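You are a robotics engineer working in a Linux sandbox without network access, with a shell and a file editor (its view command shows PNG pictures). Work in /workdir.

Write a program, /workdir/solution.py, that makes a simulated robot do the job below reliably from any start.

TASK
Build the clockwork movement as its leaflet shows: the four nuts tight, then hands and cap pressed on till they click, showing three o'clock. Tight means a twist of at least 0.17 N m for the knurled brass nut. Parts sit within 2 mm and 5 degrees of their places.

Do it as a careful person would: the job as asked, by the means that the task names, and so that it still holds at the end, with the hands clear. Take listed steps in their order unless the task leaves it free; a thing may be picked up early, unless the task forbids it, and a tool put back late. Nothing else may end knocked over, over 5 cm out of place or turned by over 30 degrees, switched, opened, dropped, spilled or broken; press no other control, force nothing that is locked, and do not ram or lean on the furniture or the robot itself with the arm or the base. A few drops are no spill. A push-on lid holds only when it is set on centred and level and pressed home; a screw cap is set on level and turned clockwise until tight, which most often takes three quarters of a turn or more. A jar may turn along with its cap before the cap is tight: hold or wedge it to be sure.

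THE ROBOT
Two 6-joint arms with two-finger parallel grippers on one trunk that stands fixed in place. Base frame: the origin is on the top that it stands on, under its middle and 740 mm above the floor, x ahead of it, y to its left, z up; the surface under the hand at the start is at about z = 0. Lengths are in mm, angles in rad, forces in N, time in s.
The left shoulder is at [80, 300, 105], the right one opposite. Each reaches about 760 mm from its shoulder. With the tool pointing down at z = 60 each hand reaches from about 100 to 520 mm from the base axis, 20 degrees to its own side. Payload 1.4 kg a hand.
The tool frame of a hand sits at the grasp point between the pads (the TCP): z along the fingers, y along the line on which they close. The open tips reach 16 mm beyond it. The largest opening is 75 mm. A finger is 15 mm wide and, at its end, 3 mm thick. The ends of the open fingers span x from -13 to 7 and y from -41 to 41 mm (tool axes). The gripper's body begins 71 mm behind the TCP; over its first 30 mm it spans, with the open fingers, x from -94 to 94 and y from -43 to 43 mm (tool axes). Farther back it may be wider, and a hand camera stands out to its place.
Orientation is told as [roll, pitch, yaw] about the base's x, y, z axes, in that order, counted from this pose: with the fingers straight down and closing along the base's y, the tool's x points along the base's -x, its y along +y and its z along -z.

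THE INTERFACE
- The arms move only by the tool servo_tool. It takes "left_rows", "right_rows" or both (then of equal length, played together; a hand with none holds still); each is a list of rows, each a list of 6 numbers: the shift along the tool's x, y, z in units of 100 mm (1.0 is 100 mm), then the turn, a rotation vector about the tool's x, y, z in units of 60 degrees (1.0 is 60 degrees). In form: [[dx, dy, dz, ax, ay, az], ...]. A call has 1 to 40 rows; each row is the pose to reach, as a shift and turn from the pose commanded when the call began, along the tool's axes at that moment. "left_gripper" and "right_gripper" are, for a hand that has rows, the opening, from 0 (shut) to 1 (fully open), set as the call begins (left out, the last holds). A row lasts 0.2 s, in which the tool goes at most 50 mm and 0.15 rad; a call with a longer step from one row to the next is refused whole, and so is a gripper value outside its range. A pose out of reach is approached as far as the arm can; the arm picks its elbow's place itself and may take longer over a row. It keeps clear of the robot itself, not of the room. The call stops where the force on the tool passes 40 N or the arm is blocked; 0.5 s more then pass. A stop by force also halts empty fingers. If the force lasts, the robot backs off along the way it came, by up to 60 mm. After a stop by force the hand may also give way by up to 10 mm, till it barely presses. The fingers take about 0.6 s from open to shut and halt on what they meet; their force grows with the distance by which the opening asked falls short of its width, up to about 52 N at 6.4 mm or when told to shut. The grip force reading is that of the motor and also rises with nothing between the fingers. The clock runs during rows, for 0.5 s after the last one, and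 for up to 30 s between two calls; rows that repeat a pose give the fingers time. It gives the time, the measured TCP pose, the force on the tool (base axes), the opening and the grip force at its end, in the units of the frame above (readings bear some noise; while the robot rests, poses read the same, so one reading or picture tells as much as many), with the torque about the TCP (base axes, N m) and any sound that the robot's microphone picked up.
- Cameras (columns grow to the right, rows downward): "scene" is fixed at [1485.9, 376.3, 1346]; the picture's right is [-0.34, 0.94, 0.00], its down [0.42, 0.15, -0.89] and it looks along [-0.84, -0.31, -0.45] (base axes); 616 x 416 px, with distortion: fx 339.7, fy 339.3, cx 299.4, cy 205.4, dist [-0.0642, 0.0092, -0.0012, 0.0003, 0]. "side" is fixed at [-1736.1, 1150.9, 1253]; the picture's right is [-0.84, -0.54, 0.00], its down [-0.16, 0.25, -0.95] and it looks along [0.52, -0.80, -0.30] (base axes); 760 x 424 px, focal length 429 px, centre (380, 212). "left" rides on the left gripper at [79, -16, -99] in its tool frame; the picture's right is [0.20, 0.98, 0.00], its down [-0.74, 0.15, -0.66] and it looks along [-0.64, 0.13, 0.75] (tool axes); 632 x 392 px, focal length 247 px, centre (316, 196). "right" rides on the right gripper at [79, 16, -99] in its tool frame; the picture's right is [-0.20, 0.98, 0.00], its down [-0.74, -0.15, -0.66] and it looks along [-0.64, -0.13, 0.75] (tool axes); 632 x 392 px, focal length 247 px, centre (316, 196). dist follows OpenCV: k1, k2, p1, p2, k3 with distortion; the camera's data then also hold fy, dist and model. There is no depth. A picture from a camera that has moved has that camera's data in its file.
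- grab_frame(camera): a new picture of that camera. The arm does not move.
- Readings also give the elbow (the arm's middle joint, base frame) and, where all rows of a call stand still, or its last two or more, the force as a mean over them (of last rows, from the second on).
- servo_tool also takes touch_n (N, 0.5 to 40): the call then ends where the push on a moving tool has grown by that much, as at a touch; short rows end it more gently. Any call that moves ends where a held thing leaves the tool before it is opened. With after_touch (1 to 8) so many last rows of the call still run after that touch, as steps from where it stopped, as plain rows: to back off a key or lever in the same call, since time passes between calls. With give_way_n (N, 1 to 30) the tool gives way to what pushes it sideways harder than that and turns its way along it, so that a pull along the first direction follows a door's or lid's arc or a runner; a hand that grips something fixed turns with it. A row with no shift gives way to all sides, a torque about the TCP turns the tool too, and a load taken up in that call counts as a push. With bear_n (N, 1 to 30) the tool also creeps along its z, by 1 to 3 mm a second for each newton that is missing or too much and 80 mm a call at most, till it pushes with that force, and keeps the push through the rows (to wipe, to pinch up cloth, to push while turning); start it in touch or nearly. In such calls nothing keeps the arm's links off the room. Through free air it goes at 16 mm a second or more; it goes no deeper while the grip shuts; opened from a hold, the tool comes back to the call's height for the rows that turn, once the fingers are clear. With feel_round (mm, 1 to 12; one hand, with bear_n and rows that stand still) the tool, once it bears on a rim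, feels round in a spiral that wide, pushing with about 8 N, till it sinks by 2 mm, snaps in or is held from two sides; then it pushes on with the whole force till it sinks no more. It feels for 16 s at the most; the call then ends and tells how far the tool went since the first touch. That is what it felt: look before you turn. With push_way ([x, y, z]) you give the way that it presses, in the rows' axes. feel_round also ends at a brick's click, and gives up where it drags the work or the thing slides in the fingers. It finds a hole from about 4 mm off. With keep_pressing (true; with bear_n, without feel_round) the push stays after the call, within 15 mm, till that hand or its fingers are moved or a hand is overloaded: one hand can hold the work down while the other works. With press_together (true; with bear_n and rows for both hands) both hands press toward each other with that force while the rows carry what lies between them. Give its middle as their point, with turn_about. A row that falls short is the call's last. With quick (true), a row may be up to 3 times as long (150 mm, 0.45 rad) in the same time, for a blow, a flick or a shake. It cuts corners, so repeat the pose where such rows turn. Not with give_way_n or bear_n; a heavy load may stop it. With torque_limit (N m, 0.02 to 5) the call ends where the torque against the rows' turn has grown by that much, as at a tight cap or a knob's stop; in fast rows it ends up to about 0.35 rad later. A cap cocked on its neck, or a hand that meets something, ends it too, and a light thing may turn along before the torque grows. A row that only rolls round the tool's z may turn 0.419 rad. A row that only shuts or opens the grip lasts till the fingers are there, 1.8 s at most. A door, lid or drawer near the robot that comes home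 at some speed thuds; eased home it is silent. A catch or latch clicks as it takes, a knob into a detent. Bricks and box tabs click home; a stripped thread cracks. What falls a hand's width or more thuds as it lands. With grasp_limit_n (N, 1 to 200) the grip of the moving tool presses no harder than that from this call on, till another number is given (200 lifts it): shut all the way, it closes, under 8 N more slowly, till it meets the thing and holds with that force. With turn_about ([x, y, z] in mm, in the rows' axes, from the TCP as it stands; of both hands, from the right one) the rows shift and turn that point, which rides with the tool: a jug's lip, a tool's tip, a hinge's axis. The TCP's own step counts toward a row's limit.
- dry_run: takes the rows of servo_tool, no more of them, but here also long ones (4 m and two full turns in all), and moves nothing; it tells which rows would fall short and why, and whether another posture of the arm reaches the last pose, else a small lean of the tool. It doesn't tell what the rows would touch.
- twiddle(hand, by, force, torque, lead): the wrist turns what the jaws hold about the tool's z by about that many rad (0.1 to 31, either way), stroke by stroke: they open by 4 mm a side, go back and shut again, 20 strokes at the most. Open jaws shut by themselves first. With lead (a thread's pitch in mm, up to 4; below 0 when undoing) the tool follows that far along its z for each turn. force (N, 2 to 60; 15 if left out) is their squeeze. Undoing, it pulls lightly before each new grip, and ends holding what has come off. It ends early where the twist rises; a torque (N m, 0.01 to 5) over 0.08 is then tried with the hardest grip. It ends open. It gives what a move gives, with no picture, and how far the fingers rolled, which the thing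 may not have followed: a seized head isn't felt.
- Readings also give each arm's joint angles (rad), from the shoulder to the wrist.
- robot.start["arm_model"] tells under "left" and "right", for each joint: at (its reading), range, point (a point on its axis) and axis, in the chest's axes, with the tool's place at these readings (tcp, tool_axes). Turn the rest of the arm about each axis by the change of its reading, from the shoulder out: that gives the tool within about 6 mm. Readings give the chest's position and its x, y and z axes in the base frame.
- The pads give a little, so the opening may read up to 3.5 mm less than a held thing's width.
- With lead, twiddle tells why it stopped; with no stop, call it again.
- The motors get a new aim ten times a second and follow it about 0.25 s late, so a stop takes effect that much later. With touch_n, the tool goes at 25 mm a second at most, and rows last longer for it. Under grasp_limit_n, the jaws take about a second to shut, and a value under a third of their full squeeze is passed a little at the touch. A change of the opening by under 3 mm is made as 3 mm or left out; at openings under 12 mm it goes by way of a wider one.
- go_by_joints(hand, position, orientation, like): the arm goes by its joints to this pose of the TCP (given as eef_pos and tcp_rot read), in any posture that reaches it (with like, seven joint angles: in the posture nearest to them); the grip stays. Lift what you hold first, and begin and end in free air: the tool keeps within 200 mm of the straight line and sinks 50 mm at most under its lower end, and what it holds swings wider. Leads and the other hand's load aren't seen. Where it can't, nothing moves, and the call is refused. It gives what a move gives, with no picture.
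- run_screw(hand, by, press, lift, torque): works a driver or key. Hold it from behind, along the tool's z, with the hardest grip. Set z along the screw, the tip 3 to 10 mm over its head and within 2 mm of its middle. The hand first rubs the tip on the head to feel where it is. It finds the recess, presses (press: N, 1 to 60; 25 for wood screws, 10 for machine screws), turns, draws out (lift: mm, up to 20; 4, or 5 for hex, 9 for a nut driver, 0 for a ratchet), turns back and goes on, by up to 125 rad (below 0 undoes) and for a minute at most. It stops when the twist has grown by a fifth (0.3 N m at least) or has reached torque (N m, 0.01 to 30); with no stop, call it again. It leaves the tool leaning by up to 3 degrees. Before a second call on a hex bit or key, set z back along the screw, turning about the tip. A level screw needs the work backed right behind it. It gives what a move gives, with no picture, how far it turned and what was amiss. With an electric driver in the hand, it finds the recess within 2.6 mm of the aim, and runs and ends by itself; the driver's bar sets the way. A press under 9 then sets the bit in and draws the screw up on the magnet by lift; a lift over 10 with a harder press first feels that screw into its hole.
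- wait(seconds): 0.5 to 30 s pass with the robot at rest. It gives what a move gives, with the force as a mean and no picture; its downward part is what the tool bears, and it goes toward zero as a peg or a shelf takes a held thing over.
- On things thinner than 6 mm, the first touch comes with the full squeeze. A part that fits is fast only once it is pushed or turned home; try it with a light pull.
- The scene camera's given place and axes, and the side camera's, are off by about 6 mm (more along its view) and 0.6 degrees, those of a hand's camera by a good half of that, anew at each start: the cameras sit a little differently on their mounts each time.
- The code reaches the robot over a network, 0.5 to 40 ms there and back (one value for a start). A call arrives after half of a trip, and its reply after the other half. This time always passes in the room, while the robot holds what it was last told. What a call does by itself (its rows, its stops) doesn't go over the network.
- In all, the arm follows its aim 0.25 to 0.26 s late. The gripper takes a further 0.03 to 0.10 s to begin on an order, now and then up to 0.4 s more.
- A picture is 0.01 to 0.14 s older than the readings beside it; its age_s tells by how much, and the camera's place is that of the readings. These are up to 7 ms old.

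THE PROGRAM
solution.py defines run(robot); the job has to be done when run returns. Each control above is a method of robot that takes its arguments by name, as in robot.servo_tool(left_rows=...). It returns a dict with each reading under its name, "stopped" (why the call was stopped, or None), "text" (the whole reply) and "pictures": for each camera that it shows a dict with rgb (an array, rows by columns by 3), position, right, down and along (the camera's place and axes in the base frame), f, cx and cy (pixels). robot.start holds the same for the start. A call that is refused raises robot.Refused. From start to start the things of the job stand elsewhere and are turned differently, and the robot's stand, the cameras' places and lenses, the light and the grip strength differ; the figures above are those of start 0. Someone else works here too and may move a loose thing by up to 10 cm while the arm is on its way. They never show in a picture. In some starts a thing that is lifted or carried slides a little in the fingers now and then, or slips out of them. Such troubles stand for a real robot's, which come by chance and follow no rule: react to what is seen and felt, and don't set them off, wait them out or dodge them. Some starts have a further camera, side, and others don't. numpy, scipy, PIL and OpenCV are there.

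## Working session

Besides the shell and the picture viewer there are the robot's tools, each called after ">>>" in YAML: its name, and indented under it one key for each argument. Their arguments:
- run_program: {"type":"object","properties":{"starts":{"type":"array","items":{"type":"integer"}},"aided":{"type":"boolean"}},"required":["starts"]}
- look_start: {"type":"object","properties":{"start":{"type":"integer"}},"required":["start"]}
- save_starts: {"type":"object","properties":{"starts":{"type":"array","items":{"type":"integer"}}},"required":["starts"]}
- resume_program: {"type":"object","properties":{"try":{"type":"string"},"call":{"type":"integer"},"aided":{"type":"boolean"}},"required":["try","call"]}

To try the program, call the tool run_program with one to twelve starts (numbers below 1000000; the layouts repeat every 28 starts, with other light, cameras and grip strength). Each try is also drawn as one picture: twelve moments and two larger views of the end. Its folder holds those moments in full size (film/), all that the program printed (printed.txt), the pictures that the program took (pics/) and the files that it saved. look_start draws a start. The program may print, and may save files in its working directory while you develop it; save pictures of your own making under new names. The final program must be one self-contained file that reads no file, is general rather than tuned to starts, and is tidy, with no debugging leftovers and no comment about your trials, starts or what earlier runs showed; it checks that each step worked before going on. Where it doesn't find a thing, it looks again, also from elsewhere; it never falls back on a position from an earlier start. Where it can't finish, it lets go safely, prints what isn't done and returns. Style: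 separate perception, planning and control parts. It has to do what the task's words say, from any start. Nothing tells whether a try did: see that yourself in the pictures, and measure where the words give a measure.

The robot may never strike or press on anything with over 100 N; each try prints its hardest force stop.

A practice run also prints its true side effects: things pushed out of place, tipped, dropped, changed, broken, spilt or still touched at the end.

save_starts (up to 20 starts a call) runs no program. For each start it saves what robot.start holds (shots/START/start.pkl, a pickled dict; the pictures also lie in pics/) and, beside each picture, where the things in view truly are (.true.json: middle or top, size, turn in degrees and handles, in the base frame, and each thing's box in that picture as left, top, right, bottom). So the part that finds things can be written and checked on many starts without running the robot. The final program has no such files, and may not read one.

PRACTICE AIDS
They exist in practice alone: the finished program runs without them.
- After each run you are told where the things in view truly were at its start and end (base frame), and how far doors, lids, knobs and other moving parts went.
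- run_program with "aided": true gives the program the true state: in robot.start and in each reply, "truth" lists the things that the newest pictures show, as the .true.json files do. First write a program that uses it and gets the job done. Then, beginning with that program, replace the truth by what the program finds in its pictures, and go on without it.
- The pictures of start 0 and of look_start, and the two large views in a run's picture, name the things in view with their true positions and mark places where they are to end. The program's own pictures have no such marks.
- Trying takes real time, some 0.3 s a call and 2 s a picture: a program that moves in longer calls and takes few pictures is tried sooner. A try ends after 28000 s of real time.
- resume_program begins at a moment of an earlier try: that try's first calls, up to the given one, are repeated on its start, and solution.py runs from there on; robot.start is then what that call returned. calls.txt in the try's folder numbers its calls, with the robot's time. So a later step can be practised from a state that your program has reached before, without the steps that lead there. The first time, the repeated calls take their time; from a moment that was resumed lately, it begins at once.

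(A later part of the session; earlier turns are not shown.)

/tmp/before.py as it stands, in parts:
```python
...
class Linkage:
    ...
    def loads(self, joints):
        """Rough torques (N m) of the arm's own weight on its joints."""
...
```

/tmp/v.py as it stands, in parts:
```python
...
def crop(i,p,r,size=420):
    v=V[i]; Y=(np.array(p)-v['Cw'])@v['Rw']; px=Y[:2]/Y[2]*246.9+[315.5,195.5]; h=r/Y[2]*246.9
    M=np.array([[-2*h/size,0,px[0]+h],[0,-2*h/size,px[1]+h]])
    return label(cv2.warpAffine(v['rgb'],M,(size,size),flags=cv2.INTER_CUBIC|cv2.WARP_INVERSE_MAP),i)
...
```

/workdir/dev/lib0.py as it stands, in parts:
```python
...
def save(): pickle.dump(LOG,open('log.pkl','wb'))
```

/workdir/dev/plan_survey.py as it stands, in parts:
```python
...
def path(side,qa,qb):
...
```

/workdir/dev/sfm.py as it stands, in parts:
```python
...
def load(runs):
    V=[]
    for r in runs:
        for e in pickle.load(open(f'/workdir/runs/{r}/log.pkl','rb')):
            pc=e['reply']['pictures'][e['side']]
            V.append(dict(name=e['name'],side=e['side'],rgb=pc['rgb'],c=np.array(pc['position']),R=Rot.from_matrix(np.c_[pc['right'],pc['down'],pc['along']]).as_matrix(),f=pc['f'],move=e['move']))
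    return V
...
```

>>> run_program:
  starts: [301,302,303,304,305,306,307,308,309,310,311,312]

```text
start 301: the program ran to its end; ended at 1296 s after 988 calls; force stops 0; side effects: none; picture: runs/043_start301/film.png
truly, at the start (base frame, mm): clock back plate middle [273.0, 108.0, 59.0], turned -85.0 degrees; great wheel middle [234.0, 324.0, 37.0], turned -96.0 degrees; minute wheel middle [336.0, 360.0, 37.0], turned -96.0 degrees; small wheel middle [326.0, 267.0, 37.0], turned -96.0 degrees; escape wheel middle [421.0, 349.0, 37.0], turned -96.0 degrees; blue steel anchor middle [410.0, 259.0, 37.0], turned -96.0 degrees; clock front plate middle [407.0, -260.0, 21.0], turned -79.0 degrees; clock dial middle [378.0, -88.0, 6.0], turned -82.0 degrees; plate rest middle [407.0, -260.0, 7.0], turned -79.0 degrees; peg board middle [319.0, 315.0, 15.0], turned -96.0 degrees; wick pin middle [411.0, 487.0, 66.0], turned -90.0 degrees; wick pin block middle [410.0, 510.0, 20.0], turned 0.0 degrees; wick pin middle [412.0, 535.0, 66.0], turned -90.0 degrees; wooden wick bridge middle [260.0, 490.0, 9.0], turned -4.0 degrees; clockwork leaflet middle [574.0, 95.0, 133.0], turned -90.0 degrees; candle mould foot middle [265.0, 635.0, 13.0], turned -90.0 degrees
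truly, at the end (base frame, mm): clock back plate middle [273.0, 108.0, 59.0], turned -85.0 degrees; great wheel middle [225.0, 104.0, 50.0], turned -145.0 degrees; minute wheel middle [273.0, 109.0, 50.0], turned -157.0 degrees; small wheel middle [298.0, 138.0, 50.0], turned -85.0 degrees; escape wheel middle [321.0, 112.0, 50.0], turned -85.0 degrees; blue steel anchor middle [344.0, 114.0, 50.0], turned -85.0 degrees; clock front plate middle [273.0, 109.0, 85.0], turned -85.0 degrees; clock dial middle [278.0, 109.0, 88.0], turned -84.0 degrees; knurled brass nut middle [348.0, 167.0, 88.0], turned -84.0 degrees; knurled brass nut middle [198.0, 50.0, 88.0], turned -63.0 degrees; short hour hand middle [275.0, 92.0, 97.0], turned -84.0 degrees; long minute hand middle [298.0, 110.0, 106.0], turned -86.0 degrees; domed brass cap middle [273.0, 108.0, 117.0], turned -81.0 degrees; wick pin middle [411.0, 487.0, 66.0], turned -90.0 degrees; peg board middle [319.0, 315.0, 15.0], turned -96.0 degrees; wooden wick bridge middle [260.0, 490.0, 9.0], turned -4.0 degrees
cap: it is not where it was
The movement is built.

start 302: the program ran to its end; ended at 1315 s after 1115 calls; force stops 0; side effects: none; picture: runs/043_start302/film.png
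truly, at the start (base frame, mm): clock back plate middle [302.0, 105.0, 59.0], turned -81.0 degrees; great wheel middle [236.0, 336.0, 37.0], turned -86.0 degrees; minute wheel middle [329.0, 389.0, 37.0], turned -86.0 degrees; small wheel middle [335.0, 295.0, 37.0], turned -86.0 degrees; escape wheel middle [415.0, 393.0, 37.0], turned -86.0 degrees; blue steel anchor middle [420.0, 303.0, 37.0], turned -86.0 degrees; clock front plate middle [383.0, -257.0, 21.0], turned -89.0 degrees; clock dial middle [389.0, -97.0, 6.0], turned -83.0 degrees; plate rest middle [383.0, -257.0, 7.0], turned -89.0 degrees; peg board middle [320.0, 341.0, 15.0], turned -86.0 degrees; wick pin middle [411.0, 487.0, 66.0], turned -90.0 degrees; wick pin block middle [410.0, 510.0, 20.0], turned 0.0 degrees; wick pin middle [412.0, 535.0, 66.0], turned -90.0 degrees; wooden wick bridge middle [260.0, 490.0, 9.0], turned -4.0 degrees; clockwork leaflet middle [574.0, 95.0, 133.0], turned -90.0 degrees; candle mould foot middle [265.0, 635.0, 13.0], turned -90.0 degrees
truly, at the end (base frame, mm): clock back plate middle [302.0, 106.0, 59.0], turned -81.0 degrees; great wheel middle [254.0, 98.0, 50.0], turned -141.0 degrees; minute wheel middle [302.0, 106.0, 50.0], turned -154.0 degrees; small wheel middle [325.0, 137.0, 50.0], turned -82.0 degrees; escape wheel middle [350.0, 114.0, 50.0], turned -81.0 degrees; blue steel anchor middle [373.0, 117.0, 50.0], turned -80.0 degrees; clock front plate middle [302.0, 106.0, 85.0], turned -81.0 degrees; clock dial middle [307.0, 107.0, 88.0], turned -81.0 degrees; knurled brass nut middle [372.0, 170.0, 88.0], turned -29.0 degrees; knurled brass nut middle [231.0, 41.0, 88.0], turned 41.0 degrees; short hour hand middle [305.0, 89.0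, 97.0], turned -80.0 degrees; long minute hand middle [327.0, 110.0, 106.0], turned -81.0 degrees; domed brass cap middle [302.0, 106.0, 117.0], turned -109.0 degrees; peg board middle [320.0, 342.0, 15.0], turned -86.0 degrees; wooden wick bridge middle [260.0, 490.0, 9.0], turned -4.0 degrees; wick pin middle [411.0, 487.0, 66.0], turned -90.0 degrees
The movement is built.

start 303: the program ran to its end; ended at 1793 s after 1092 calls; force stops 0; side effects: none; picture: runs/043_start303/film.png
truly, at the start (base frame, mm): clock back plate middle [384.0, 70.0, 59.0], turned -89.0 degrees; great wheel middle [201.0, 271.0, 37.0], turned -91.0 degrees; minute wheel middle [299.0, 316.0, 37.0], turned -91.0 degrees; small wheel middle [297.0, 222.0, 37.0], turned -91.0 degrees; escape wheel middle [385.0, 312.0, 37.0], turned -91.0 degrees; blue steel anchor middle [382.0, 222.0, 37.0], turned -91.0 degrees; clock front plate middle [432.0, -300.0, 21.0], turned -86.0 degrees; clock dial middle [444.0, -130.0, 6.0], turned -81.0 degrees; plate rest middle [432.0, -300.0, 7.0], turned -86.0 degrees; wick pin middle [461.0, 437.0, 66.0], turned -90.0 degrees; peg board middle [286.0, 269.0, 15.0], turned -91.0 degrees; wooden wick bridge middle [310.0, 440.0, 9.0], turned -4.0 degrees; wick pin block middle [460.0, 460.0, 20.0], turned 0.0 degrees; wick pin middle [462.0, 485.0, 66.0], turned -90.0 degrees; candle mould foot middle [315.0, 585.0, 13.0], turned -90.0 degrees; clockwork leaflet middle [624.0, 45.0, 133.0], turned -90.0 degrees
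truly, at the end (base frame, mm): clock back plate middle [384.0, 70.0, 59.0], turned -89.0 degrees; great wheel middle [336.0, 69.0, 50.0], turned -149.0 degrees; minute wheel middle [385.0, 70.0, 50.0], turned -162.0 degrees; small wheel middle [412.0, 98.0, 50.0], turned -88.0 degrees; escape wheel middle [432.0, 71.0, 50.0], turned -89.0 degrees; blue steel anchor middle [456.0, 71.0, 50.0], turned -90.0 degrees; clock front plate middle [385.0, 70.0, 85.0], turned -89.0 degrees; clock dial middle [389.0, 70.0, 88.0], turned -89.0 degrees; knurled brass nut middle [464.0, 123.0, 89.0], turned 156.0 degrees; knurled brass nut middle [465.0, 19.0, 88.0], turned -124.0 degrees; knurled brass nut middle [305.0, 17.0, 88.0], turned -66.0 degrees; short hour hand middle [384.0, 53.0, 97.0], turned -90.0 degrees; long minute hand middle [410.0, 70.0, 106.0], turned -90.0 degrees; domed brass cap middle [384.0, 70.0, 117.0], turned 178.0 degrees; wooden wick bridge middle [310.0, 440.0, 9.0], turned -4.0 degrees; peg board middle [286.0, 269.0, 15.0], turned -91.0 degrees
anchor: stopped in row 3 (left hand): the held thing left the tool; the commanded pose is now the measured one
nut: stopped in row 8 (left hand): the held thing left the tool; the commanded pose is now the measured one
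nut: something is in the fingers' way
dial: it is not where it was
minute hand: it sticks on its way down
The movement is built.

start 304: the program ran to its end; ended at 1346 s after 858 calls; force stops 0; side effects: none; picture: runs/043_start304/film.png
truly, at the start (base frame, mm): clock back plate middle [382.0, 61.0, 59.0], turned -88.0 degrees; great wheel middle [222.0, 250.0, 37.0], turned -91.0 degrees; minute wheel middle [320.0, 296.0, 37.0], turned -91.0 degrees; small wheel middle [318.0, 202.0, 37.0], turned -91.0 degrees; escape wheel middle [406.0, 292.0, 37.0], turned -91.0 degrees; blue steel anchor middle [404.0, 202.0, 37.0], turned -91.0 degrees; clock front plate middle [462.0, -302.0, 21.0], turned -106.0 degrees; clock dial middle [425.0, -128.0, 6.0], turned -89.0 degrees; plate rest middle [462.0, -302.0, 7.0], turned -106.0 degrees; peg board middle [307.0, 249.0, 15.0], turned -91.0 degrees; wick pin middle [461.0, 437.0, 66.0], turned -90.0 degrees; wooden wick bridge middle [310.0, 440.0, 9.0], turned -4.0 degrees; wick pin block middle [460.0, 460.0, 20.0], turned 0.0 degrees; wick pin middle [462.0, 485.0, 66.0], turned -90.0 degrees; candle mould foot middle [315.0, 585.0, 13.0], turned -90.0 degrees; clockwork leaflet middle [624.0, 45.0, 133.0], turned -90.0 degrees
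truly, at the end (base frame, mm): clock back plate middle [382.0, 62.0, 59.0], turned -89.0 degrees; great wheel middle [334.0, 61.0, 50.0], turned -149.0 degrees; minute wheel middle [383.0, 62.0, 50.0], turned -162.0 degrees; small wheel middle [409.0, 90.0, 50.0], turned -85.0 degrees; escape wheel middle [430.0, 63.0, 50.0], turned -89.0 degrees; blue steel anchor middle [453.0, 64.0, 50.0], turned -88.0 degrees; clock front plate middle [382.0, 61.0, 85.0], turned -89.0 degrees; clock dial middle [386.0, 62.0, 88.0], turned -89.0 degrees; knurled brass nut middle [461.0, 116.0, 88.0], turned -89.0 degrees; knurled brass nut middle [464.0, 12.0, 88.0], turned -99.0 degrees; knurled brass nut middle [304.0, 8.0, 89.0], turned 135.0 degrees; short hour hand middle [383.0, 45.0, 97.0], turned -89.0 degrees; long minute hand middle [408.0, 62.0, 106.0], turned -89.0 degrees; domed brass cap middle [382.0, 62.0, 117.0], turned -36.0 degrees; wooden wick bridge middle [310.0, 440.0, 9.0], turned -4.0 degrees; peg board middle [307.0, 250.0, 15.0], turned -91.0 degrees
The movement is built.

start 305: the program ran to its end; ended at 1284 s after 964 calls; force stops 0; side effects: none; picture: runs/043_start305/film.png
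truly, at the start (base frame, mm): clock back plate middle [285.0, 101.0, 59.0], turned -94.0 degrees; great wheel middle [208.0, 325.0, 37.0], turned -87.0 degrees; minute wheel middle [302.0, 377.0, 37.0], turned -87.0 degrees; small wheel middle [307.0, 283.0, 37.0], turned -87.0 degrees; escape wheel middle [388.0, 379.0, 37.0], turned -87.0 degrees; blue steel anchor middle [392.0, 289.0, 37.0], turned -87.0 degrees; clock front plate middle [450.0, -256.0, 21.0], turned -81.0 degrees; clock dial middle [394.0, -79.0, 6.0], turned -78.0 degrees; plate rest middle [450.0, -256.0, 7.0], turned -81.0 degrees; peg board middle [292.0, 329.0, 15.0], turned -87.0 degrees; wick pin middle [411.0, 487.0, 66.0], turned -90.0 degrees; wick pin block middle [410.0, 510.0, 20.0], turned 0.0 degrees; wick pin middle [412.0, 535.0, 66.0], turned -90.0 degrees; wooden wick bridge middle [260.0, 490.0, 9.0], turned -4.0 degrees; clockwork leaflet middle [574.0, 95.0, 133.0], turned -90.0 degrees; candle mould foot middle [265.0, 635.0, 13.0], turned -90.0 degrees
truly, at the end (base frame, mm): clock back plate middle [285.0, 101.0, 59.0], turned -94.0 degrees; great wheel middle [237.0, 104.0, 50.0], turned -94.0 degrees; minute wheel middle [285.0, 101.0, 50.0], turned -166.0 degrees; small wheel middle [315.0, 126.0, 50.0], turned -94.0 degrees; escape wheel middle [333.0, 97.0, 50.0], turned -95.0 degrees; blue steel anchor middle [356.0, 96.0, 50.0], turned -93.0 degrees; clock front plate middle [285.0, 101.0, 85.0], turned -94.0 degrees; clock dial middle [290.0, 101.0, 87.0], turned -94.0 degrees; knurled brass nut middle [361.0, 44.0, 88.0], turned 103.0 degrees; knurled brass nut middle [369.0, 147.0, 88.0], turned -32.0 degrees; knurled brass nut middle [202.0, 55.0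, 88.0], turned -124.0 degrees; short hour hand middle [284.0, 84.0, 97.0], turned -93.0 degrees; long minute hand middle [311.0, 99.0, 106.0], turned -95.0 degrees; domed brass cap middle [285.0, 101.0, 117.0], turned -44.0 degrees; peg board middle [292.0, 329.0, 15.0], turned -87.0 degrees; wick pin middle [411.0, 487.0, 66.0], turned -90.0 degrees
The movement is built.

start 306: the program ran to its end; ended at 1497 s after 1310 calls; force stops 0; side effects: none; picture: runs/043_start306/film.png
truly, at the start (base frame, mm): clock back plate middle [288.0, 113.0, 59.0], turned -90.0 degrees; great wheel middle [239.0, 310.0, 37.0], turned -87.0 degrees; minute wheel middle [333.0, 362.0, 37.0], turned -87.0 degrees; small wheel middle [338.0, 268.0, 37.0], turned -87.0 degrees; escape wheel middle [419.0, 364.0, 37.0], turned -87.0 degrees; blue steel anchor middle [423.0, 275.0, 37.0], turned -87.0 degrees; clock front plate middle [416.0, -258.0, 21.0], turned -68.0 degrees; clock dial middle [391.0, -86.0, 6.0], turned -86.0 degrees; plate rest middle [416.0, -258.0, 7.0], turned -68.0 degrees; peg board middle [324.0, 314.0, 15.0], turned -87.0 degrees; wick pin middle [411.0, 487.0, 66.0], turned -90.0 degrees; wick pin block middle [410.0, 510.0, 20.0], turned 0.0 degrees; wick pin middle [412.0, 535.0, 66.0], turned -90.0 degrees; wooden wick bridge middle [260.0, 490.0, 9.0], turned -4.0 degrees; clockwork leaflet middle [574.0, 95.0, 133.0], turned -90.0 degrees; candle mould foot middle [265.0, 635.0, 13.0], turned -90.0 degrees
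truly, at the end (base frame, mm): clock back plate middle [287.0, 113.0, 59.0], turned -90.0 degrees; great wheel middle [239.0, 113.0, 50.0], turned -150.0 degrees; minute wheel middle [288.0, 113.0, 50.0], turned -163.0 degrees; small wheel middle [316.0, 141.0, 50.0], turned -180.0 degrees; escape wheel middle [336.0, 113.0, 50.0], turned -90.0 degrees; blue steel anchor middle [359.0, 113.0, 50.0], turned -90.0 degrees; clock front plate middle [287.0, 113.0, 85.0], turned -90.0 degrees; clock dial middle [292.0, 113.0, 88.0], turned -90.0 degrees; knurled brass nut middle [367.0, 165.0, 89.0], turned -41.0 degrees; knurled brass nut middle [367.0, 61.0, 88.0], turned -86.0 degrees; knurled brass nut middle [207.0, 165.0, 88.0], turned 86.0 degrees; knurled brass nut middle [207.0, 61.0, 88.0], turned -47.0 degrees; short hour hand middle [288.0, 97.0, 97.0], turned -89.0 degrees; long minute hand middle [313.0, 114.0, 106.0], turned -88.0 degrees; domed brass cap middle [287.0, 113.0, 117.0], turned -14.0 degrees; wooden wick bridge middle [260.0, 490.0, 9.0], turned -4.0 degrees
nut: it is not where it was
nut: left hand out of reach, approached as far as the arm can
minute hand: the arm cannot get there
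minute hand: the arm cannot get there
cap: it is not where it was
The movement is built.

start 307: the program ran to its end; ended at 1692 s after 1314 calls; force stops 0; side effects: none; picture: runs/043_start307/film.png
truly, at the start (base frame, mm): clock back plate middle [322.0, 95.0, 59.0], turned -91.0 degrees; great wheel middle [197.0, 310.0, 37.0], turned -97.0 degrees; minute wheel middle [299.0, 345.0, 37.0], turned -97.0 degrees; small wheel middle [288.0, 252.0, 37.0], turned -97.0 degrees; escape wheel middle [384.0, 333.0, 37.0], turned -97.0 degrees; blue steel anchor middle [373.0, 243.0, 37.0], turned -97.0 degrees; clock front plate middle [409.0, -266.0, 21.0], turned -77.0 degrees; clock dial middle [383.0, -73.0, 6.0], turned -85.0 degrees; plate rest middle [409.0, -266.0, 7.0], turned -77.0 degrees; peg board middle [282.0, 300.0, 15.0], turned -97.0 degrees; wick pin middle [411.0, 487.0, 66.0], turned -90.0 degrees; wick pin block middle [410.0, 510.0, 20.0], turned 0.0 degrees; wick pin middle [412.0, 535.0, 66.0], turned -90.0 degrees; wooden wick bridge middle [260.0, 490.0, 9.0], turned -4.0 degrees; clockwork leaflet middle [574.0, 95.0, 133.0], turned -90.0 degrees; candle mould foot middle [265.0, 635.0, 13.0], turned -90.0 degrees
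truly, at the end (base frame, mm): clock back plate middle [322.0, 95.0, 59.0], turned -91.0 degrees; great wheel middle [273.0, 96.0, 50.0], turned -91.0 degrees; minute wheel middle [322.0, 96.0, 50.0], turned -163.0 degrees; small wheel middle [350.0, 122.0, 50.0], turned -92.0 degrees; escape wheel middle [370.0, 95.0, 50.0], turned -91.0 degrees; blue steel anchor middle [393.0, 95.0, 50.0], turned -91.0 degrees; clock front plate middle [322.0, 95.0, 85.0], turned -90.0 degrees; clock dial middle [327.0, 95.0, 88.0], turned -91.0 degrees; knurled brass nut middle [403.0, 146.0, 89.0], turned 14.0 degrees; knurled brass nut middle [401.0, 42.0, 88.0], turned -121.0 degrees; knurled brass nut middle [241.0, 45.0, 88.0], turned -84.0 degrees; short hour hand middle [322.0, 79.0, 97.0], turned -89.0 degrees; long minute hand middle [347.0, 94.0, 106.0], turned -92.0 degrees; domed brass cap middle [322.0, 95.0, 117.0], turned -65.0 degrees; peg board middle [281.0, 301.0, 15.0], turned -97.0 degrees; wooden wick bridge middle [260.0, 490.0, 9.0], turned -4.0 degrees
anchor: stopped in row 5 (left hand): the held thing left the tool; the commanded pose is now the measured one
anchor: stopped in row 14 (left hand): the held thing left the tool; the commanded pose is now the measured one
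nut: stopped in row 7 (right hand): the held thing left the tool; the commanded pose is now the measured one
hour hand: the arm cannot get down to it
The movement is built.

start 308: the program ran to its end; ended at 1305 s after 1197 calls; force stops 0; side effects: none; picture: runs/043_start308/film.png
truly, at the start (base frame, mm): clock back plate middle [326.0, 107.0, 59.0], turned -92.0 degrees; great wheel middle [206.0, 297.0, 37.0], turned -84.0 degrees; minute wheel middle [298.0, 354.0, 37.0], turned -84.0 degrees; small wheel middle [307.0, 261.0, 37.0], turned -84.0 degrees; escape wheel middle [383.0, 361.0, 37.0], turned -84.0 degrees; blue steel anchor middle [392.0, 271.0, 37.0], turned -84.0 degrees; clock front plate middle [394.0, -245.0, 21.0], turned -98.0 degrees; clock dial middle [394.0, -79.0, 6.0], turned -78.0 degrees; plate rest middle [394.0, -245.0, 7.0], turned -98.0 degrees; peg board middle [291.0, 306.0, 15.0], turned -84.0 degrees; wick pin middle [411.0, 487.0, 66.0], turned -90.0 degrees; wick pin block middle [410.0, 510.0, 20.0], turned 0.0 degrees; wick pin middle [412.0, 535.0, 66.0], turned -90.0 degrees; wooden wick bridge middle [260.0, 490.0, 9.0], turned -4.0 degrees; clockwork leaflet middle [574.0, 95.0, 133.0], turned -90.0 degrees; candle mould foot middle [265.0, 635.0, 13.0], turned -90.0 degrees
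truly, at the end (base frame, mm): clock back plate middle [326.0, 108.0, 59.0], turned -92.0 degrees; great wheel middle [277.0, 109.0, 50.0], turned -156.0 degrees; minute wheel middle [326.0, 108.0, 50.0], turned -166.0 degrees; small wheel middle [355.0, 134.0, 50.0], turned -93.0 degrees; escape wheel middle [374.0, 106.0, 50.0], turned -91.0 degrees; blue steel anchor middle [397.0, 105.0, 50.0], turned -92.0 degrees; clock front plate middle [326.0, 108.0, 85.0], turned -92.0 degrees; clock dial middle [331.0, 108.0, 88.0], turned -92.0 degrees; knurled brass nut middle [408.0, 157.0, 89.0], turned 10.0 degrees; knurled brass nut middle [404.0, 53.0, 88.0], turned -20.0 degrees; knurled brass nut middle [244.0, 58.0, 88.0], turned 13.0 degrees; short hour hand middle [326.0, 91.0, 97.0], turned -89.0 degrees; long minute hand middle [352.0, 106.0, 106.0], turned -93.0 degrees; domed brass cap middle [326.0, 108.0, 117.0], turned -20.0 degrees; peg board middle [290.0, 306.0, 15.0], turned -84.0 degrees; wooden wick bridge middle [260.0, 490.0, 9.0], turned -4.0 degrees
great wheel: stopped in row 10 (left hand): the held thing left the tool; the commanded pose is now the measured one
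The movement is built.

start 309: the program ran to its end; ended at 1275 s after 1002 calls; force stops 0; side effects: none; picture: runs/043_start309/film.png
truly, at the start (base frame, mm): clock back plate middle [269.0, 108.0, 59.0], turned -86.0 degrees; great wheel middle [204.0, 340.0, 37.0], turned -92.0 degrees; minute wheel middle [303.0, 384.0, 37.0], turned -92.0 degrees; small wheel middle [300.0, 290.0, 37.0], turned -92.0 degrees; escape wheel middle [389.0, 379.0, 37.0], turned -92.0 degrees; blue steel anchor middle [385.0, 289.0, 37.0], turned -92.0 degrees; clock front plate middle [367.0, -256.0, 21.0], turned -104.0 degrees; clock dial middle [375.0, -74.0, 6.0], turned -91.0 degrees; plate rest middle [367.0, -256.0, 7.0], turned -104.0 degrees; peg board middle [289.0, 337.0, 15.0], turned -92.0 degrees; wick pin middle [411.0, 487.0, 66.0], turned -90.0 degrees; wick pin block middle [410.0, 510.0, 20.0], turned 0.0 degrees; wick pin middle [412.0, 535.0, 66.0], turned -90.0 degrees; wooden wick bridge middle [260.0, 490.0, 9.0], turned -4.0 degrees; clockwork leaflet middle [574.0, 95.0, 133.0], turned -90.0 degrees; candle mould foot middle [265.0, 635.0, 13.0], turned -90.0 degrees
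truly, at the end (base frame, mm): clock back plate middle [269.0, 108.0, 59.0], turned -86.0 degrees; great wheel middle [221.0, 105.0, 50.0], turned 154.0 degrees; minute wheel middle [269.0, 108.0, 50.0], turned -154.0 degrees; small wheel middle [294.0, 138.0, 50.0], turned -85.0 degrees; escape wheel middle [317.0, 112.0, 50.0], turned -86.0 degrees; blue steel anchor middle [340.0, 114.0, 50.0], turned -86.0 degrees; clock front plate middle [270.0, 109.0, 85.0], turned -86.0 degrees; clock dial middle [274.0, 109.0, 88.0], turned -85.0 degrees; knurled brass nut middle [193.0, 50.0, 88.0], turned -78.0 degrees; knurled brass nut middle [353.0, 63.0, 88.0], turned -26.0 degrees; knurled brass nut middle [345.0, 167.0, 89.0], turned -50.0 degrees; short hour hand middle [271.0, 92.0, 97.0], turned -85.0 degrees; long minute hand middle [294.0, 110.0, 106.0], turned -86.0 degrees; domed brass cap middle [269.0, 108.0, 117.0], turned -100.0 degrees; peg board middle [289.0, 337.0, 15.0], turned -92.0 degrees; wick pin middle [411.0, 487.0, 66.0], turned -90.0 degrees
The movement is built.

start 310: the program ran to its end; ended at 1672 s after 1499 calls; force stops 0; side effects: none; picture: runs/043_start310/film.png
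truly, at the start (base frame, mm): clock back plate middle [292.0, 96.0, 59.0], turned -92.0 degrees; great wheel middle [226.0, 324.0, 37.0], turned -92.0 degrees; minute wheel middle [324.0, 369.0, 37.0], turned -92.0 degrees; small wheel middle [321.0, 275.0, 37.0], turned -92.0 degrees; escape wheel middle [410.0, 364.0, 37.0], turned -92.0 degrees; blue steel anchor middle [407.0, 274.0, 37.0], turned -92.0 degrees; clock front plate middle [434.0, -259.0, 21.0], turned -102.0 degrees; clock dial middle [380.0, -103.0, 6.0], turned -90.0 degrees; plate rest middle [434.0, -259.0, 7.0], turned -102.0 degrees; peg board middle [311.0, 322.0, 15.0], turned -92.0 degrees; wick pin middle [411.0, 487.0, 66.0], turned -90.0 degrees; wick pin block middle [410.0, 510.0, 20.0], turned 0.0 degrees; wick pin middle [412.0, 535.0, 66.0], turned -90.0 degrees; wooden wick bridge middle [260.0, 490.0, 9.0], turned -4.0 degrees; clockwork leaflet middle [574.0, 95.0, 133.0], turned -90.0 degrees; candle mould foot middle [265.0, 635.0, 13.0], turned -90.0 degrees
truly, at the end (base frame, mm): clock back plate middle [292.0, 96.0, 59.0], turned -92.0 degrees; great wheel middle [244.0, 98.0, 50.0], turned -152.0 degrees; minute wheel middle [292.0, 97.0, 50.0], turned -165.0 degrees; small wheel middle [321.0, 123.0, 50.0], turned -92.0 degrees; escape wheel middle [340.0, 95.0, 50.0], turned -93.0 degrees; blue steel anchor middle [364.0, 94.0, 50.0], turned -92.0 degrees; clock front plate middle [293.0, 97.0, 85.0], turned -92.0 degrees; clock dial middle [297.0, 96.0, 88.0], turned -92.0 degrees; knurled brass nut middle [370.0, 42.0, 88.0], turned -89.0 degrees; knurled brass nut middle [374.0, 146.0, 89.0], turned -51.0 degrees; knurled brass nut middle [210.0, 47.0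, 89.0], turned 92.0 degrees; short hour hand middle [292.0, 80.0, 97.0], turned -92.0 degrees; long minute hand middle [318.0, 96.0, 106.0], turned -90.0 degrees; domed brass cap middle [292.0, 96.0, 117.0], turned -57.0 degrees; wick pin middle [411.0, 487.0, 66.0], turned -90.0 degrees; peg board middle [311.0, 322.0, 15.0], turned -92.0 degrees
nut: stopped in row 7 (right hand): the held thing left the tool; the commanded pose is now the measured one
nut: something is in the fingers' way
hour hand: stopped in row 4 (left hand): the held thing left the tool; the commanded pose is now the measured one
cap: it is not where it was
The movement is built.

start 311: the program ran to its end; ended at 1347 s after 1027 calls; force stops 0; side effects: none; picture: runs/043_start311/film.png
truly, at the start (base frame, mm): clock back plate middle [318.0, 111.0, 59.0], turned -86.0 degrees; great wheel middle [180.0, 311.0, 37.0], turned -92.0 degrees; minute wheel middle [279.0, 354.0, 37.0], turned -92.0 degrees; small wheel middle [275.0, 260.0, 37.0], turned -92.0 degrees; escape wheel middle [365.0, 348.0, 37.0], turned -92.0 degrees; blue steel anchor middle [361.0, 258.0, 37.0], turned -92.0 degrees; clock front plate middle [383.0, -248.0, 21.0], turned -84.0 degrees; clock dial middle [380.0, -82.0, 6.0], turned -83.0 degrees; plate rest middle [383.0, -248.0, 7.0], turned -84.0 degrees; peg board middle [265.0, 307.0, 15.0], turned -92.0 degrees; wick pin middle [411.0, 487.0, 66.0], turned -90.0 degrees; wick pin block middle [410.0, 510.0, 20.0], turned 0.0 degrees; wick pin middle [412.0, 535.0, 66.0], turned -90.0 degrees; wooden wick bridge middle [260.0, 490.0, 9.0], turned -4.0 degrees; clockwork leaflet middle [574.0, 95.0, 133.0], turned -90.0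 degrees; candle mould foot middle [265.0, 635.0, 13.0], turned -90.0 degrees
truly, at the end (base frame, mm): clock back plate middle [317.0, 111.0, 59.0], turned -86.0 degrees; great wheel middle [269.0, 108.0, 50.0], turned -86.0 degrees; minute wheel middle [318.0, 111.0, 50.0], turned -158.0 degrees; small wheel middle [343.0, 140.0, 50.0], turned -176.0 degrees; escape wheel middle [366.0, 114.0, 50.0], turned -86.0 degrees; blue steel anchor middle [389.0, 115.0, 50.0], turned -87.0 degrees; clock front plate middle [317.0, 111.0, 85.0], turned -86.0 degrees; clock dial middle [322.0, 111.0, 88.0], turned -86.0 degrees; knurled brass nut middle [394.0, 168.0, 88.0], turned 24.0 degrees; knurled brass nut middle [400.0, 64.0, 88.0], turned -40.0 degrees; knurled brass nut middle [241.0, 54.0, 88.0], turned 139.0 degrees; short hour hand middle [319.0, 95.0, 97.0], turned -86.0 degrees; long minute hand middle [343.0, 112.0, 106.0], turned -88.0 degrees; domed brass cap middle [317.0, 111.0, 117.0], turned -14.0 degrees; peg board middle [265.0, 308.0, 15.0], turned -92.0 degrees; wooden wick bridge middle [260.0, 490.0, 9.0], turned -4.0 degrees
The movement is built.

start 312: the program ran to its end; ended at 1320 s after 1043 calls; force stops 0; side effects: none; picture: runs/043_start312/film.png
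truly, at the start (base frame, mm): clock back plate middle [307.0, 107.0, 59.0], turned -89.0 degrees; great wheel middle [210.0, 303.0, 37.0], turned -76.0 degrees; minute wheel middle [293.0, 372.0, 37.0], turned -76.0 degrees; small wheel middle [316.0, 281.0, 37.0], turned -76.0 degrees; escape wheel middle [377.0, 391.0, 37.0], turned -76.0 degrees; blue steel anchor middle [398.0, 304.0, 37.0], turned -76.0 degrees; clock front plate middle [338.0, -268.0, 21.0], turned -94.0 degrees; clock dial middle [394.0, -79.0, 6.0], turned -78.0 degrees; plate rest middle [338.0, -268.0, 7.0], turned -94.0 degrees; peg board middle [293.0, 324.0, 15.0], turned -76.0 degrees; wick pin middle [411.0, 487.0, 66.0], turned -90.0 degrees; wick pin block middle [410.0, 510.0, 20.0], turned 0.0 degrees; wick pin middle [412.0, 535.0, 66.0], turned -90.0 degrees; wooden wick bridge middle [260.0, 490.0, 9.0], turned -4.0 degrees; clockwork leaflet middle [574.0, 95.0, 133.0], turned -90.0 degrees; candle mould foot middle [265.0, 635.0, 13.0], turned -90.0 degrees
truly, at the end (base frame, mm): clock back plate middle [307.0, 107.0, 59.0], turned -89.0 degrees; great wheel middle [259.0, 106.0, 50.0], turned -149.0 degrees; minute wheel middle [308.0, 107.0, 50.0], turned -161.0 degrees; small wheel middle [335.0, 134.0, 50.0], turned -90.0 degrees; escape wheel middle [356.0, 107.0, 50.0], turned -69.0 degrees; blue steel anchor middle [379.0, 108.0, 50.0], turned -88.0 degrees; clock front plate middle [308.0, 107.0, 85.0], turned -89.0 degrees; clock dial middle [312.0, 107.0, 88.0], turned -89.0 degrees; knurled brass nut middle [388.0, 56.0, 88.0], turned 152.0 degrees; knurled brass nut middle [386.0, 160.0, 88.0], turned -91.0 degrees; knurled brass nut middle [228.0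, 54.0, 88.0], turned -107.0 degrees; short hour hand middle [308.0, 90.0, 97.0], turned -88.0 degrees; long minute hand middle [333.0, 106.0, 106.0], turned -91.0 degrees; domed brass cap middle [307.0, 107.0, 117.0], turned -78.0 degrees; peg board middle [292.0, 324.0, 15.0], turned -76.0 degrees; wick pin middle [411.0, 487.0, 66.0], turned -90.0 degrees
cap: it is not where it was
The movement is built.
```

```bash
cd /workdir/runs; ls 043_start301; ls 043_start301/film | head -20; sed -n 1,12p 043_start301/calls.txt | cut -c1-260; grep -c . 043_start301/calls.txt; grep -i "snap\|click\|heard\|thud\|crack" 043_start301/calls.txt | cut -c1-260 | head
```

```text
calls.txt
film
film.png
pics
printed.txt
solution.py
00_0s.png
01_44s.png
02_97s.png
03_140s.png
04_195s.png
05_300s.png
06_429s.png
07_674s.png
08_793s.png
09_931s.png
10_1146s.png
11_1296s.png
1 2.3 s servo_tool
2 5.1 s servo_tool
3 5.1 s grab_frame
4 10.6 s servo_tool
5 10.7 s grab_frame
6 15.3 s servo_tool
7 15.3 s grab_frame
8 19.3 s servo_tool
9 19.3 s grab_frame
10 22.4 s servo_tool
11 23.9 s servo_tool
12 26.2 s servo_tool
988
```

View /workdir/runs/043_start301/film.png

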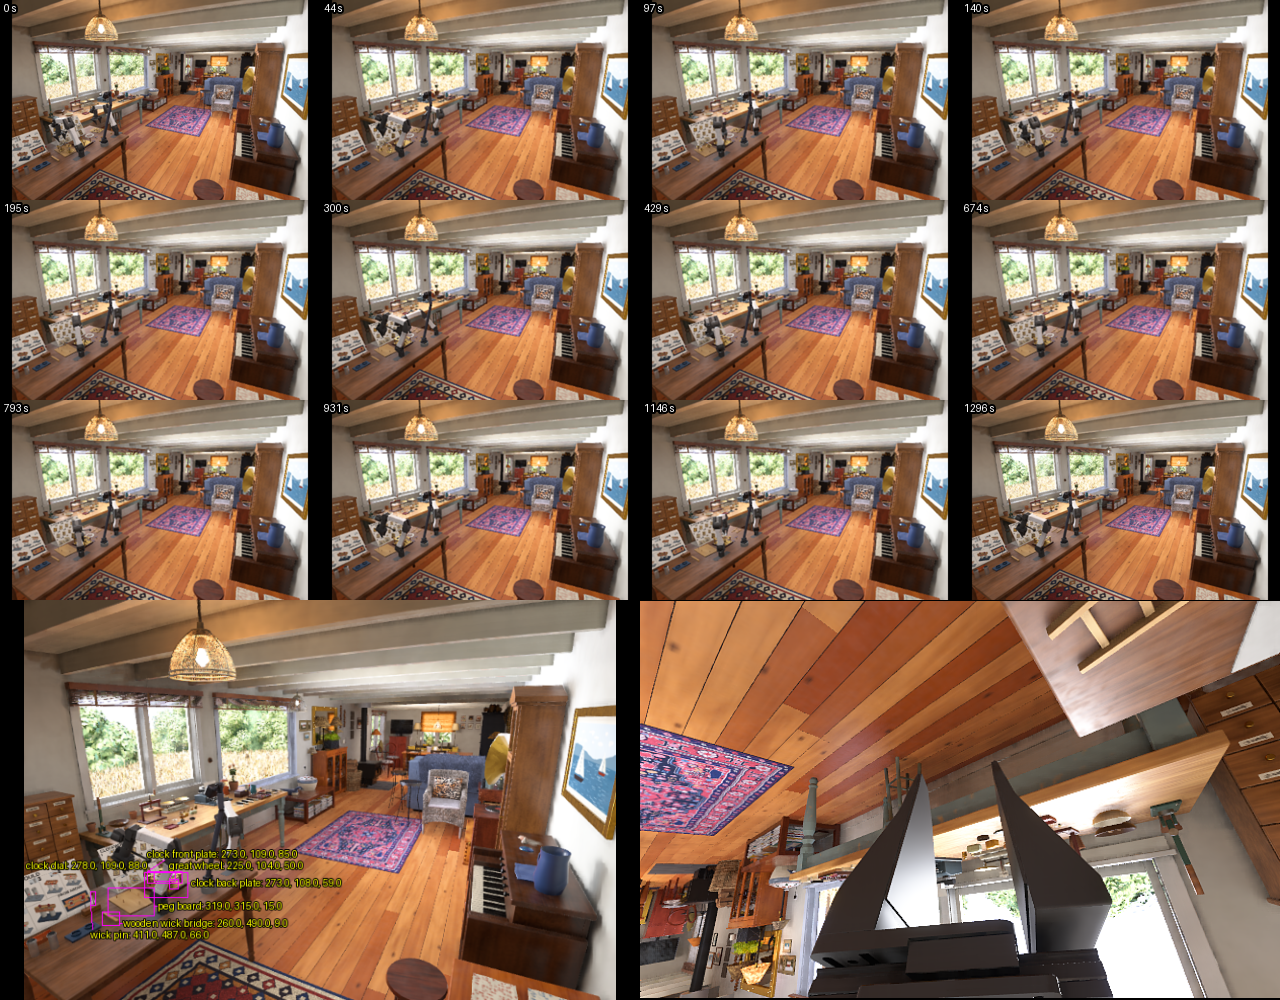

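```bash
cd /workdir/runs; ls 043_start301/pics | tail -6; ls 043_start301/pics | wc -l; cat > /workdir/dev/ends.py <<'P'
import sys,glob,os
from PIL import Image,ImageDraw
run=sys.argv[1]; back=int(sys.argv[2]) if len(sys.argv)>2 else 1
ds=sorted(glob.glob(f'/workdir/runs/{run}_start*'))
for half in range(0,len(ds),6):
    sheet=Image.new('RGB',(632*2,392*3))
    for k,d in enumerate(ds[half:half+6]):
        ps=sorted(glob.glob(d+'/pics/*.png'),key=lambda p:int(os.path.basename(p).split('_')[0]))
        im=Image.open(ps[-back]).convert('RGB'); ImageDraw.Draw(im).text((4,4),os.path.basename(d)+' '+os.path.basename(ps[-back]),fill=(255,255,0))
        sheet.paste(im,(632*(k%2),392*(k//2)))
    sheet.save(f'/workdir/dev/ends_{run}_{half//6}.png')
P
python /workdir/dev/ends.py 043
```

```text
987_left.json
987_left.png
992_left.json
992_left.png
997_left.json
997_left.png
200
```

View /workdir/dev/ends_043_0.png

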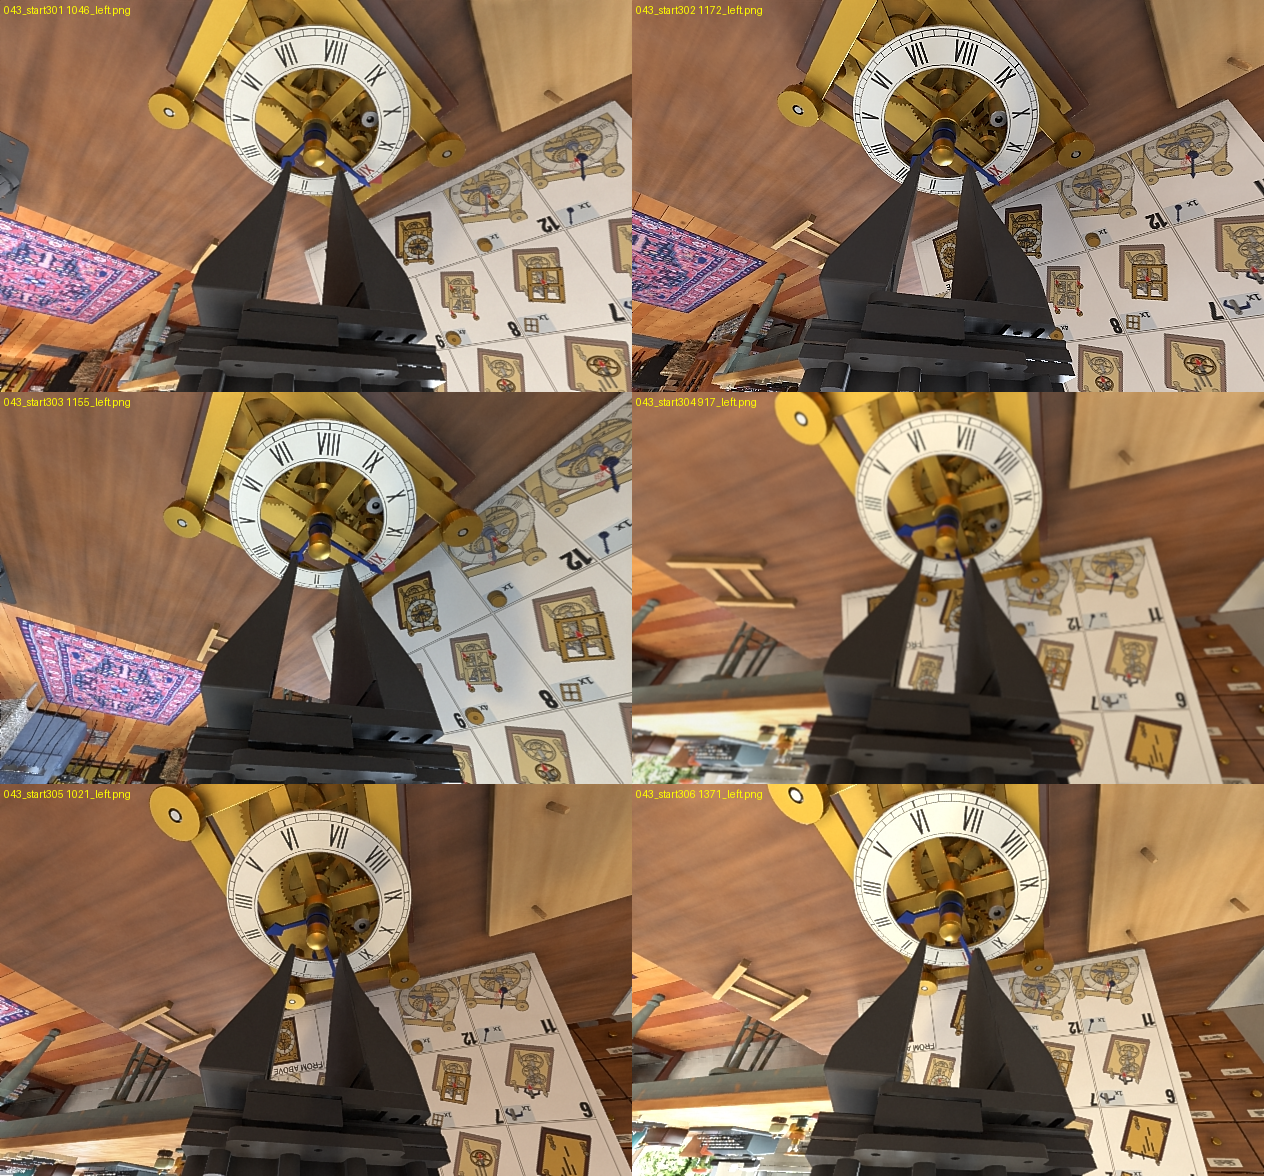

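View /workdir/dev/ends_043_1.png

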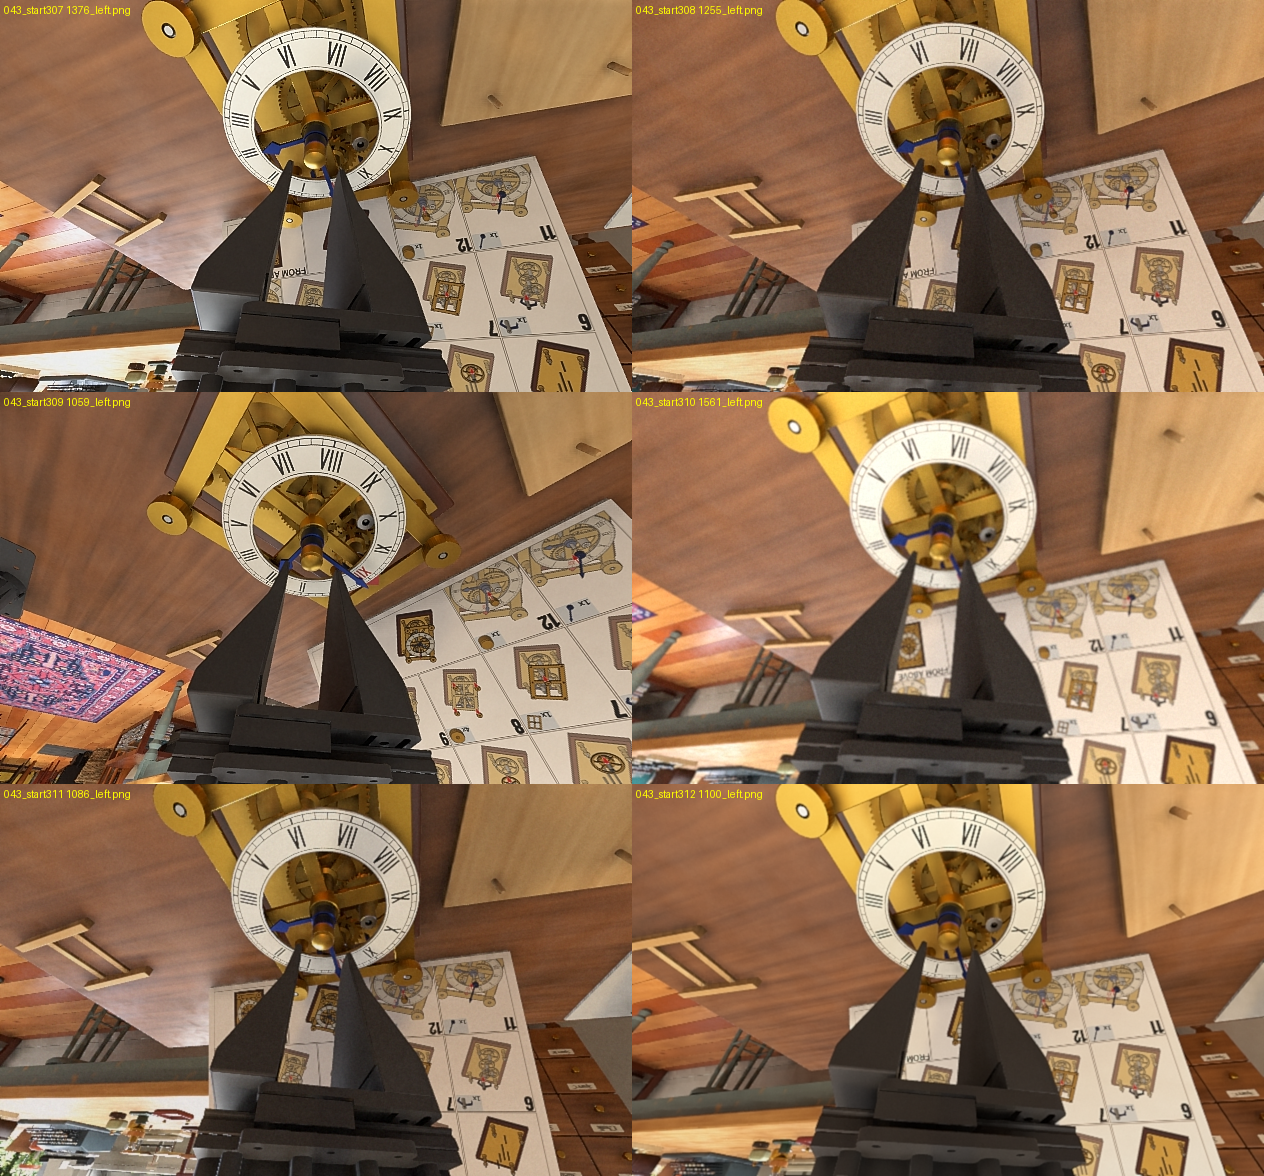

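```bash
cd /workdir/runs; cat 043_start301/pics/997_left.json | cut -c1-500; cat > /workdir/dev/nuts.py <<'P'
import sys,glob,os,json
import numpy as np
from PIL import Image,ImageDraw
run=sys.argv[1]
plates=json.loads(sys.argv[2])
S=104
sheet=Image.new('RGB',(S*len(plates),S*4))
for k,(st,(x,y,yaw)) in enumerate(plates.items()):
    d=f'/workdir/runs/{run}_start{st}'
    ps=sorted(glob.glob(d+'/pics/*.json'),key=lambda p:-int(os.path.basename(p).split('_')[0]))
    a=np.radians(yaw+90)
    for n,(u,v) in enumerate([(80,52),(80,-52),(-80,52),(-80,-52)]):
        P=np.array([x+u*np.cos(a)-v*np.sin(a),y+u*np.sin(a)+v*np.cos(a),88])
        best=None
        for rank,p in enumerate(ps):
            c=json.load(open(p))
            if 'along' not in c or not ('left' in p or 'right' in p): continue
            q=P-c['position']; z=q@c['along']
            if z<40 or np.linalg.norm(q)>260: continue
            px,py=q@c['right']/z*c['f']+c['cx'],q@c['down']/z*c['f']+c['cy']
            if 40<px<590 and 25<py<(165 if 150<px<480 else 300):
                best=(p,px,py,z,c['f']); break
        if best:
            p,px,py,z,f=best; r=30*f/z
            im=Image.open(p[:-4]+'png').convert('RGB').crop((px-r,py-r,px+r,py+r)).resize((S,S),Image.BICUBIC)
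            ImageDraw.Draw(im).text((2,2),f"{st} #{os.path.basename(p).split('_')[0]}",fill=(0,255,255))
            sheet.paste(im,(S*k,S*n))
sheet.save(f'/workdir/dev/nuts_{run}.png')
P
python /workdir/dev/nuts.py 043 '{"301":[273,108,-85],"302":[302,106,-81],"303":[384,70,-89],"304":[382,62,-89],"305":[285,101,-94],"306":[287,113,-90],"307":[322,95,-91],"308":[326,108,-92],"309":[269,108,-86],"310":[292,96,-92],"311":[317,111,-86],"312":[307,107,-89]}'
```

```text
{"position": [221.7, 177.4, 214.0], "right": [0.7999, 0.5966, -0.0645], "down": [0.4499, -0.5252, 0.7223], "along": [0.3971, -0.6068, -0.6886], "f": 246.9, "cx": 316.0, "cy": 196.0, "age_s": 0.049}
```

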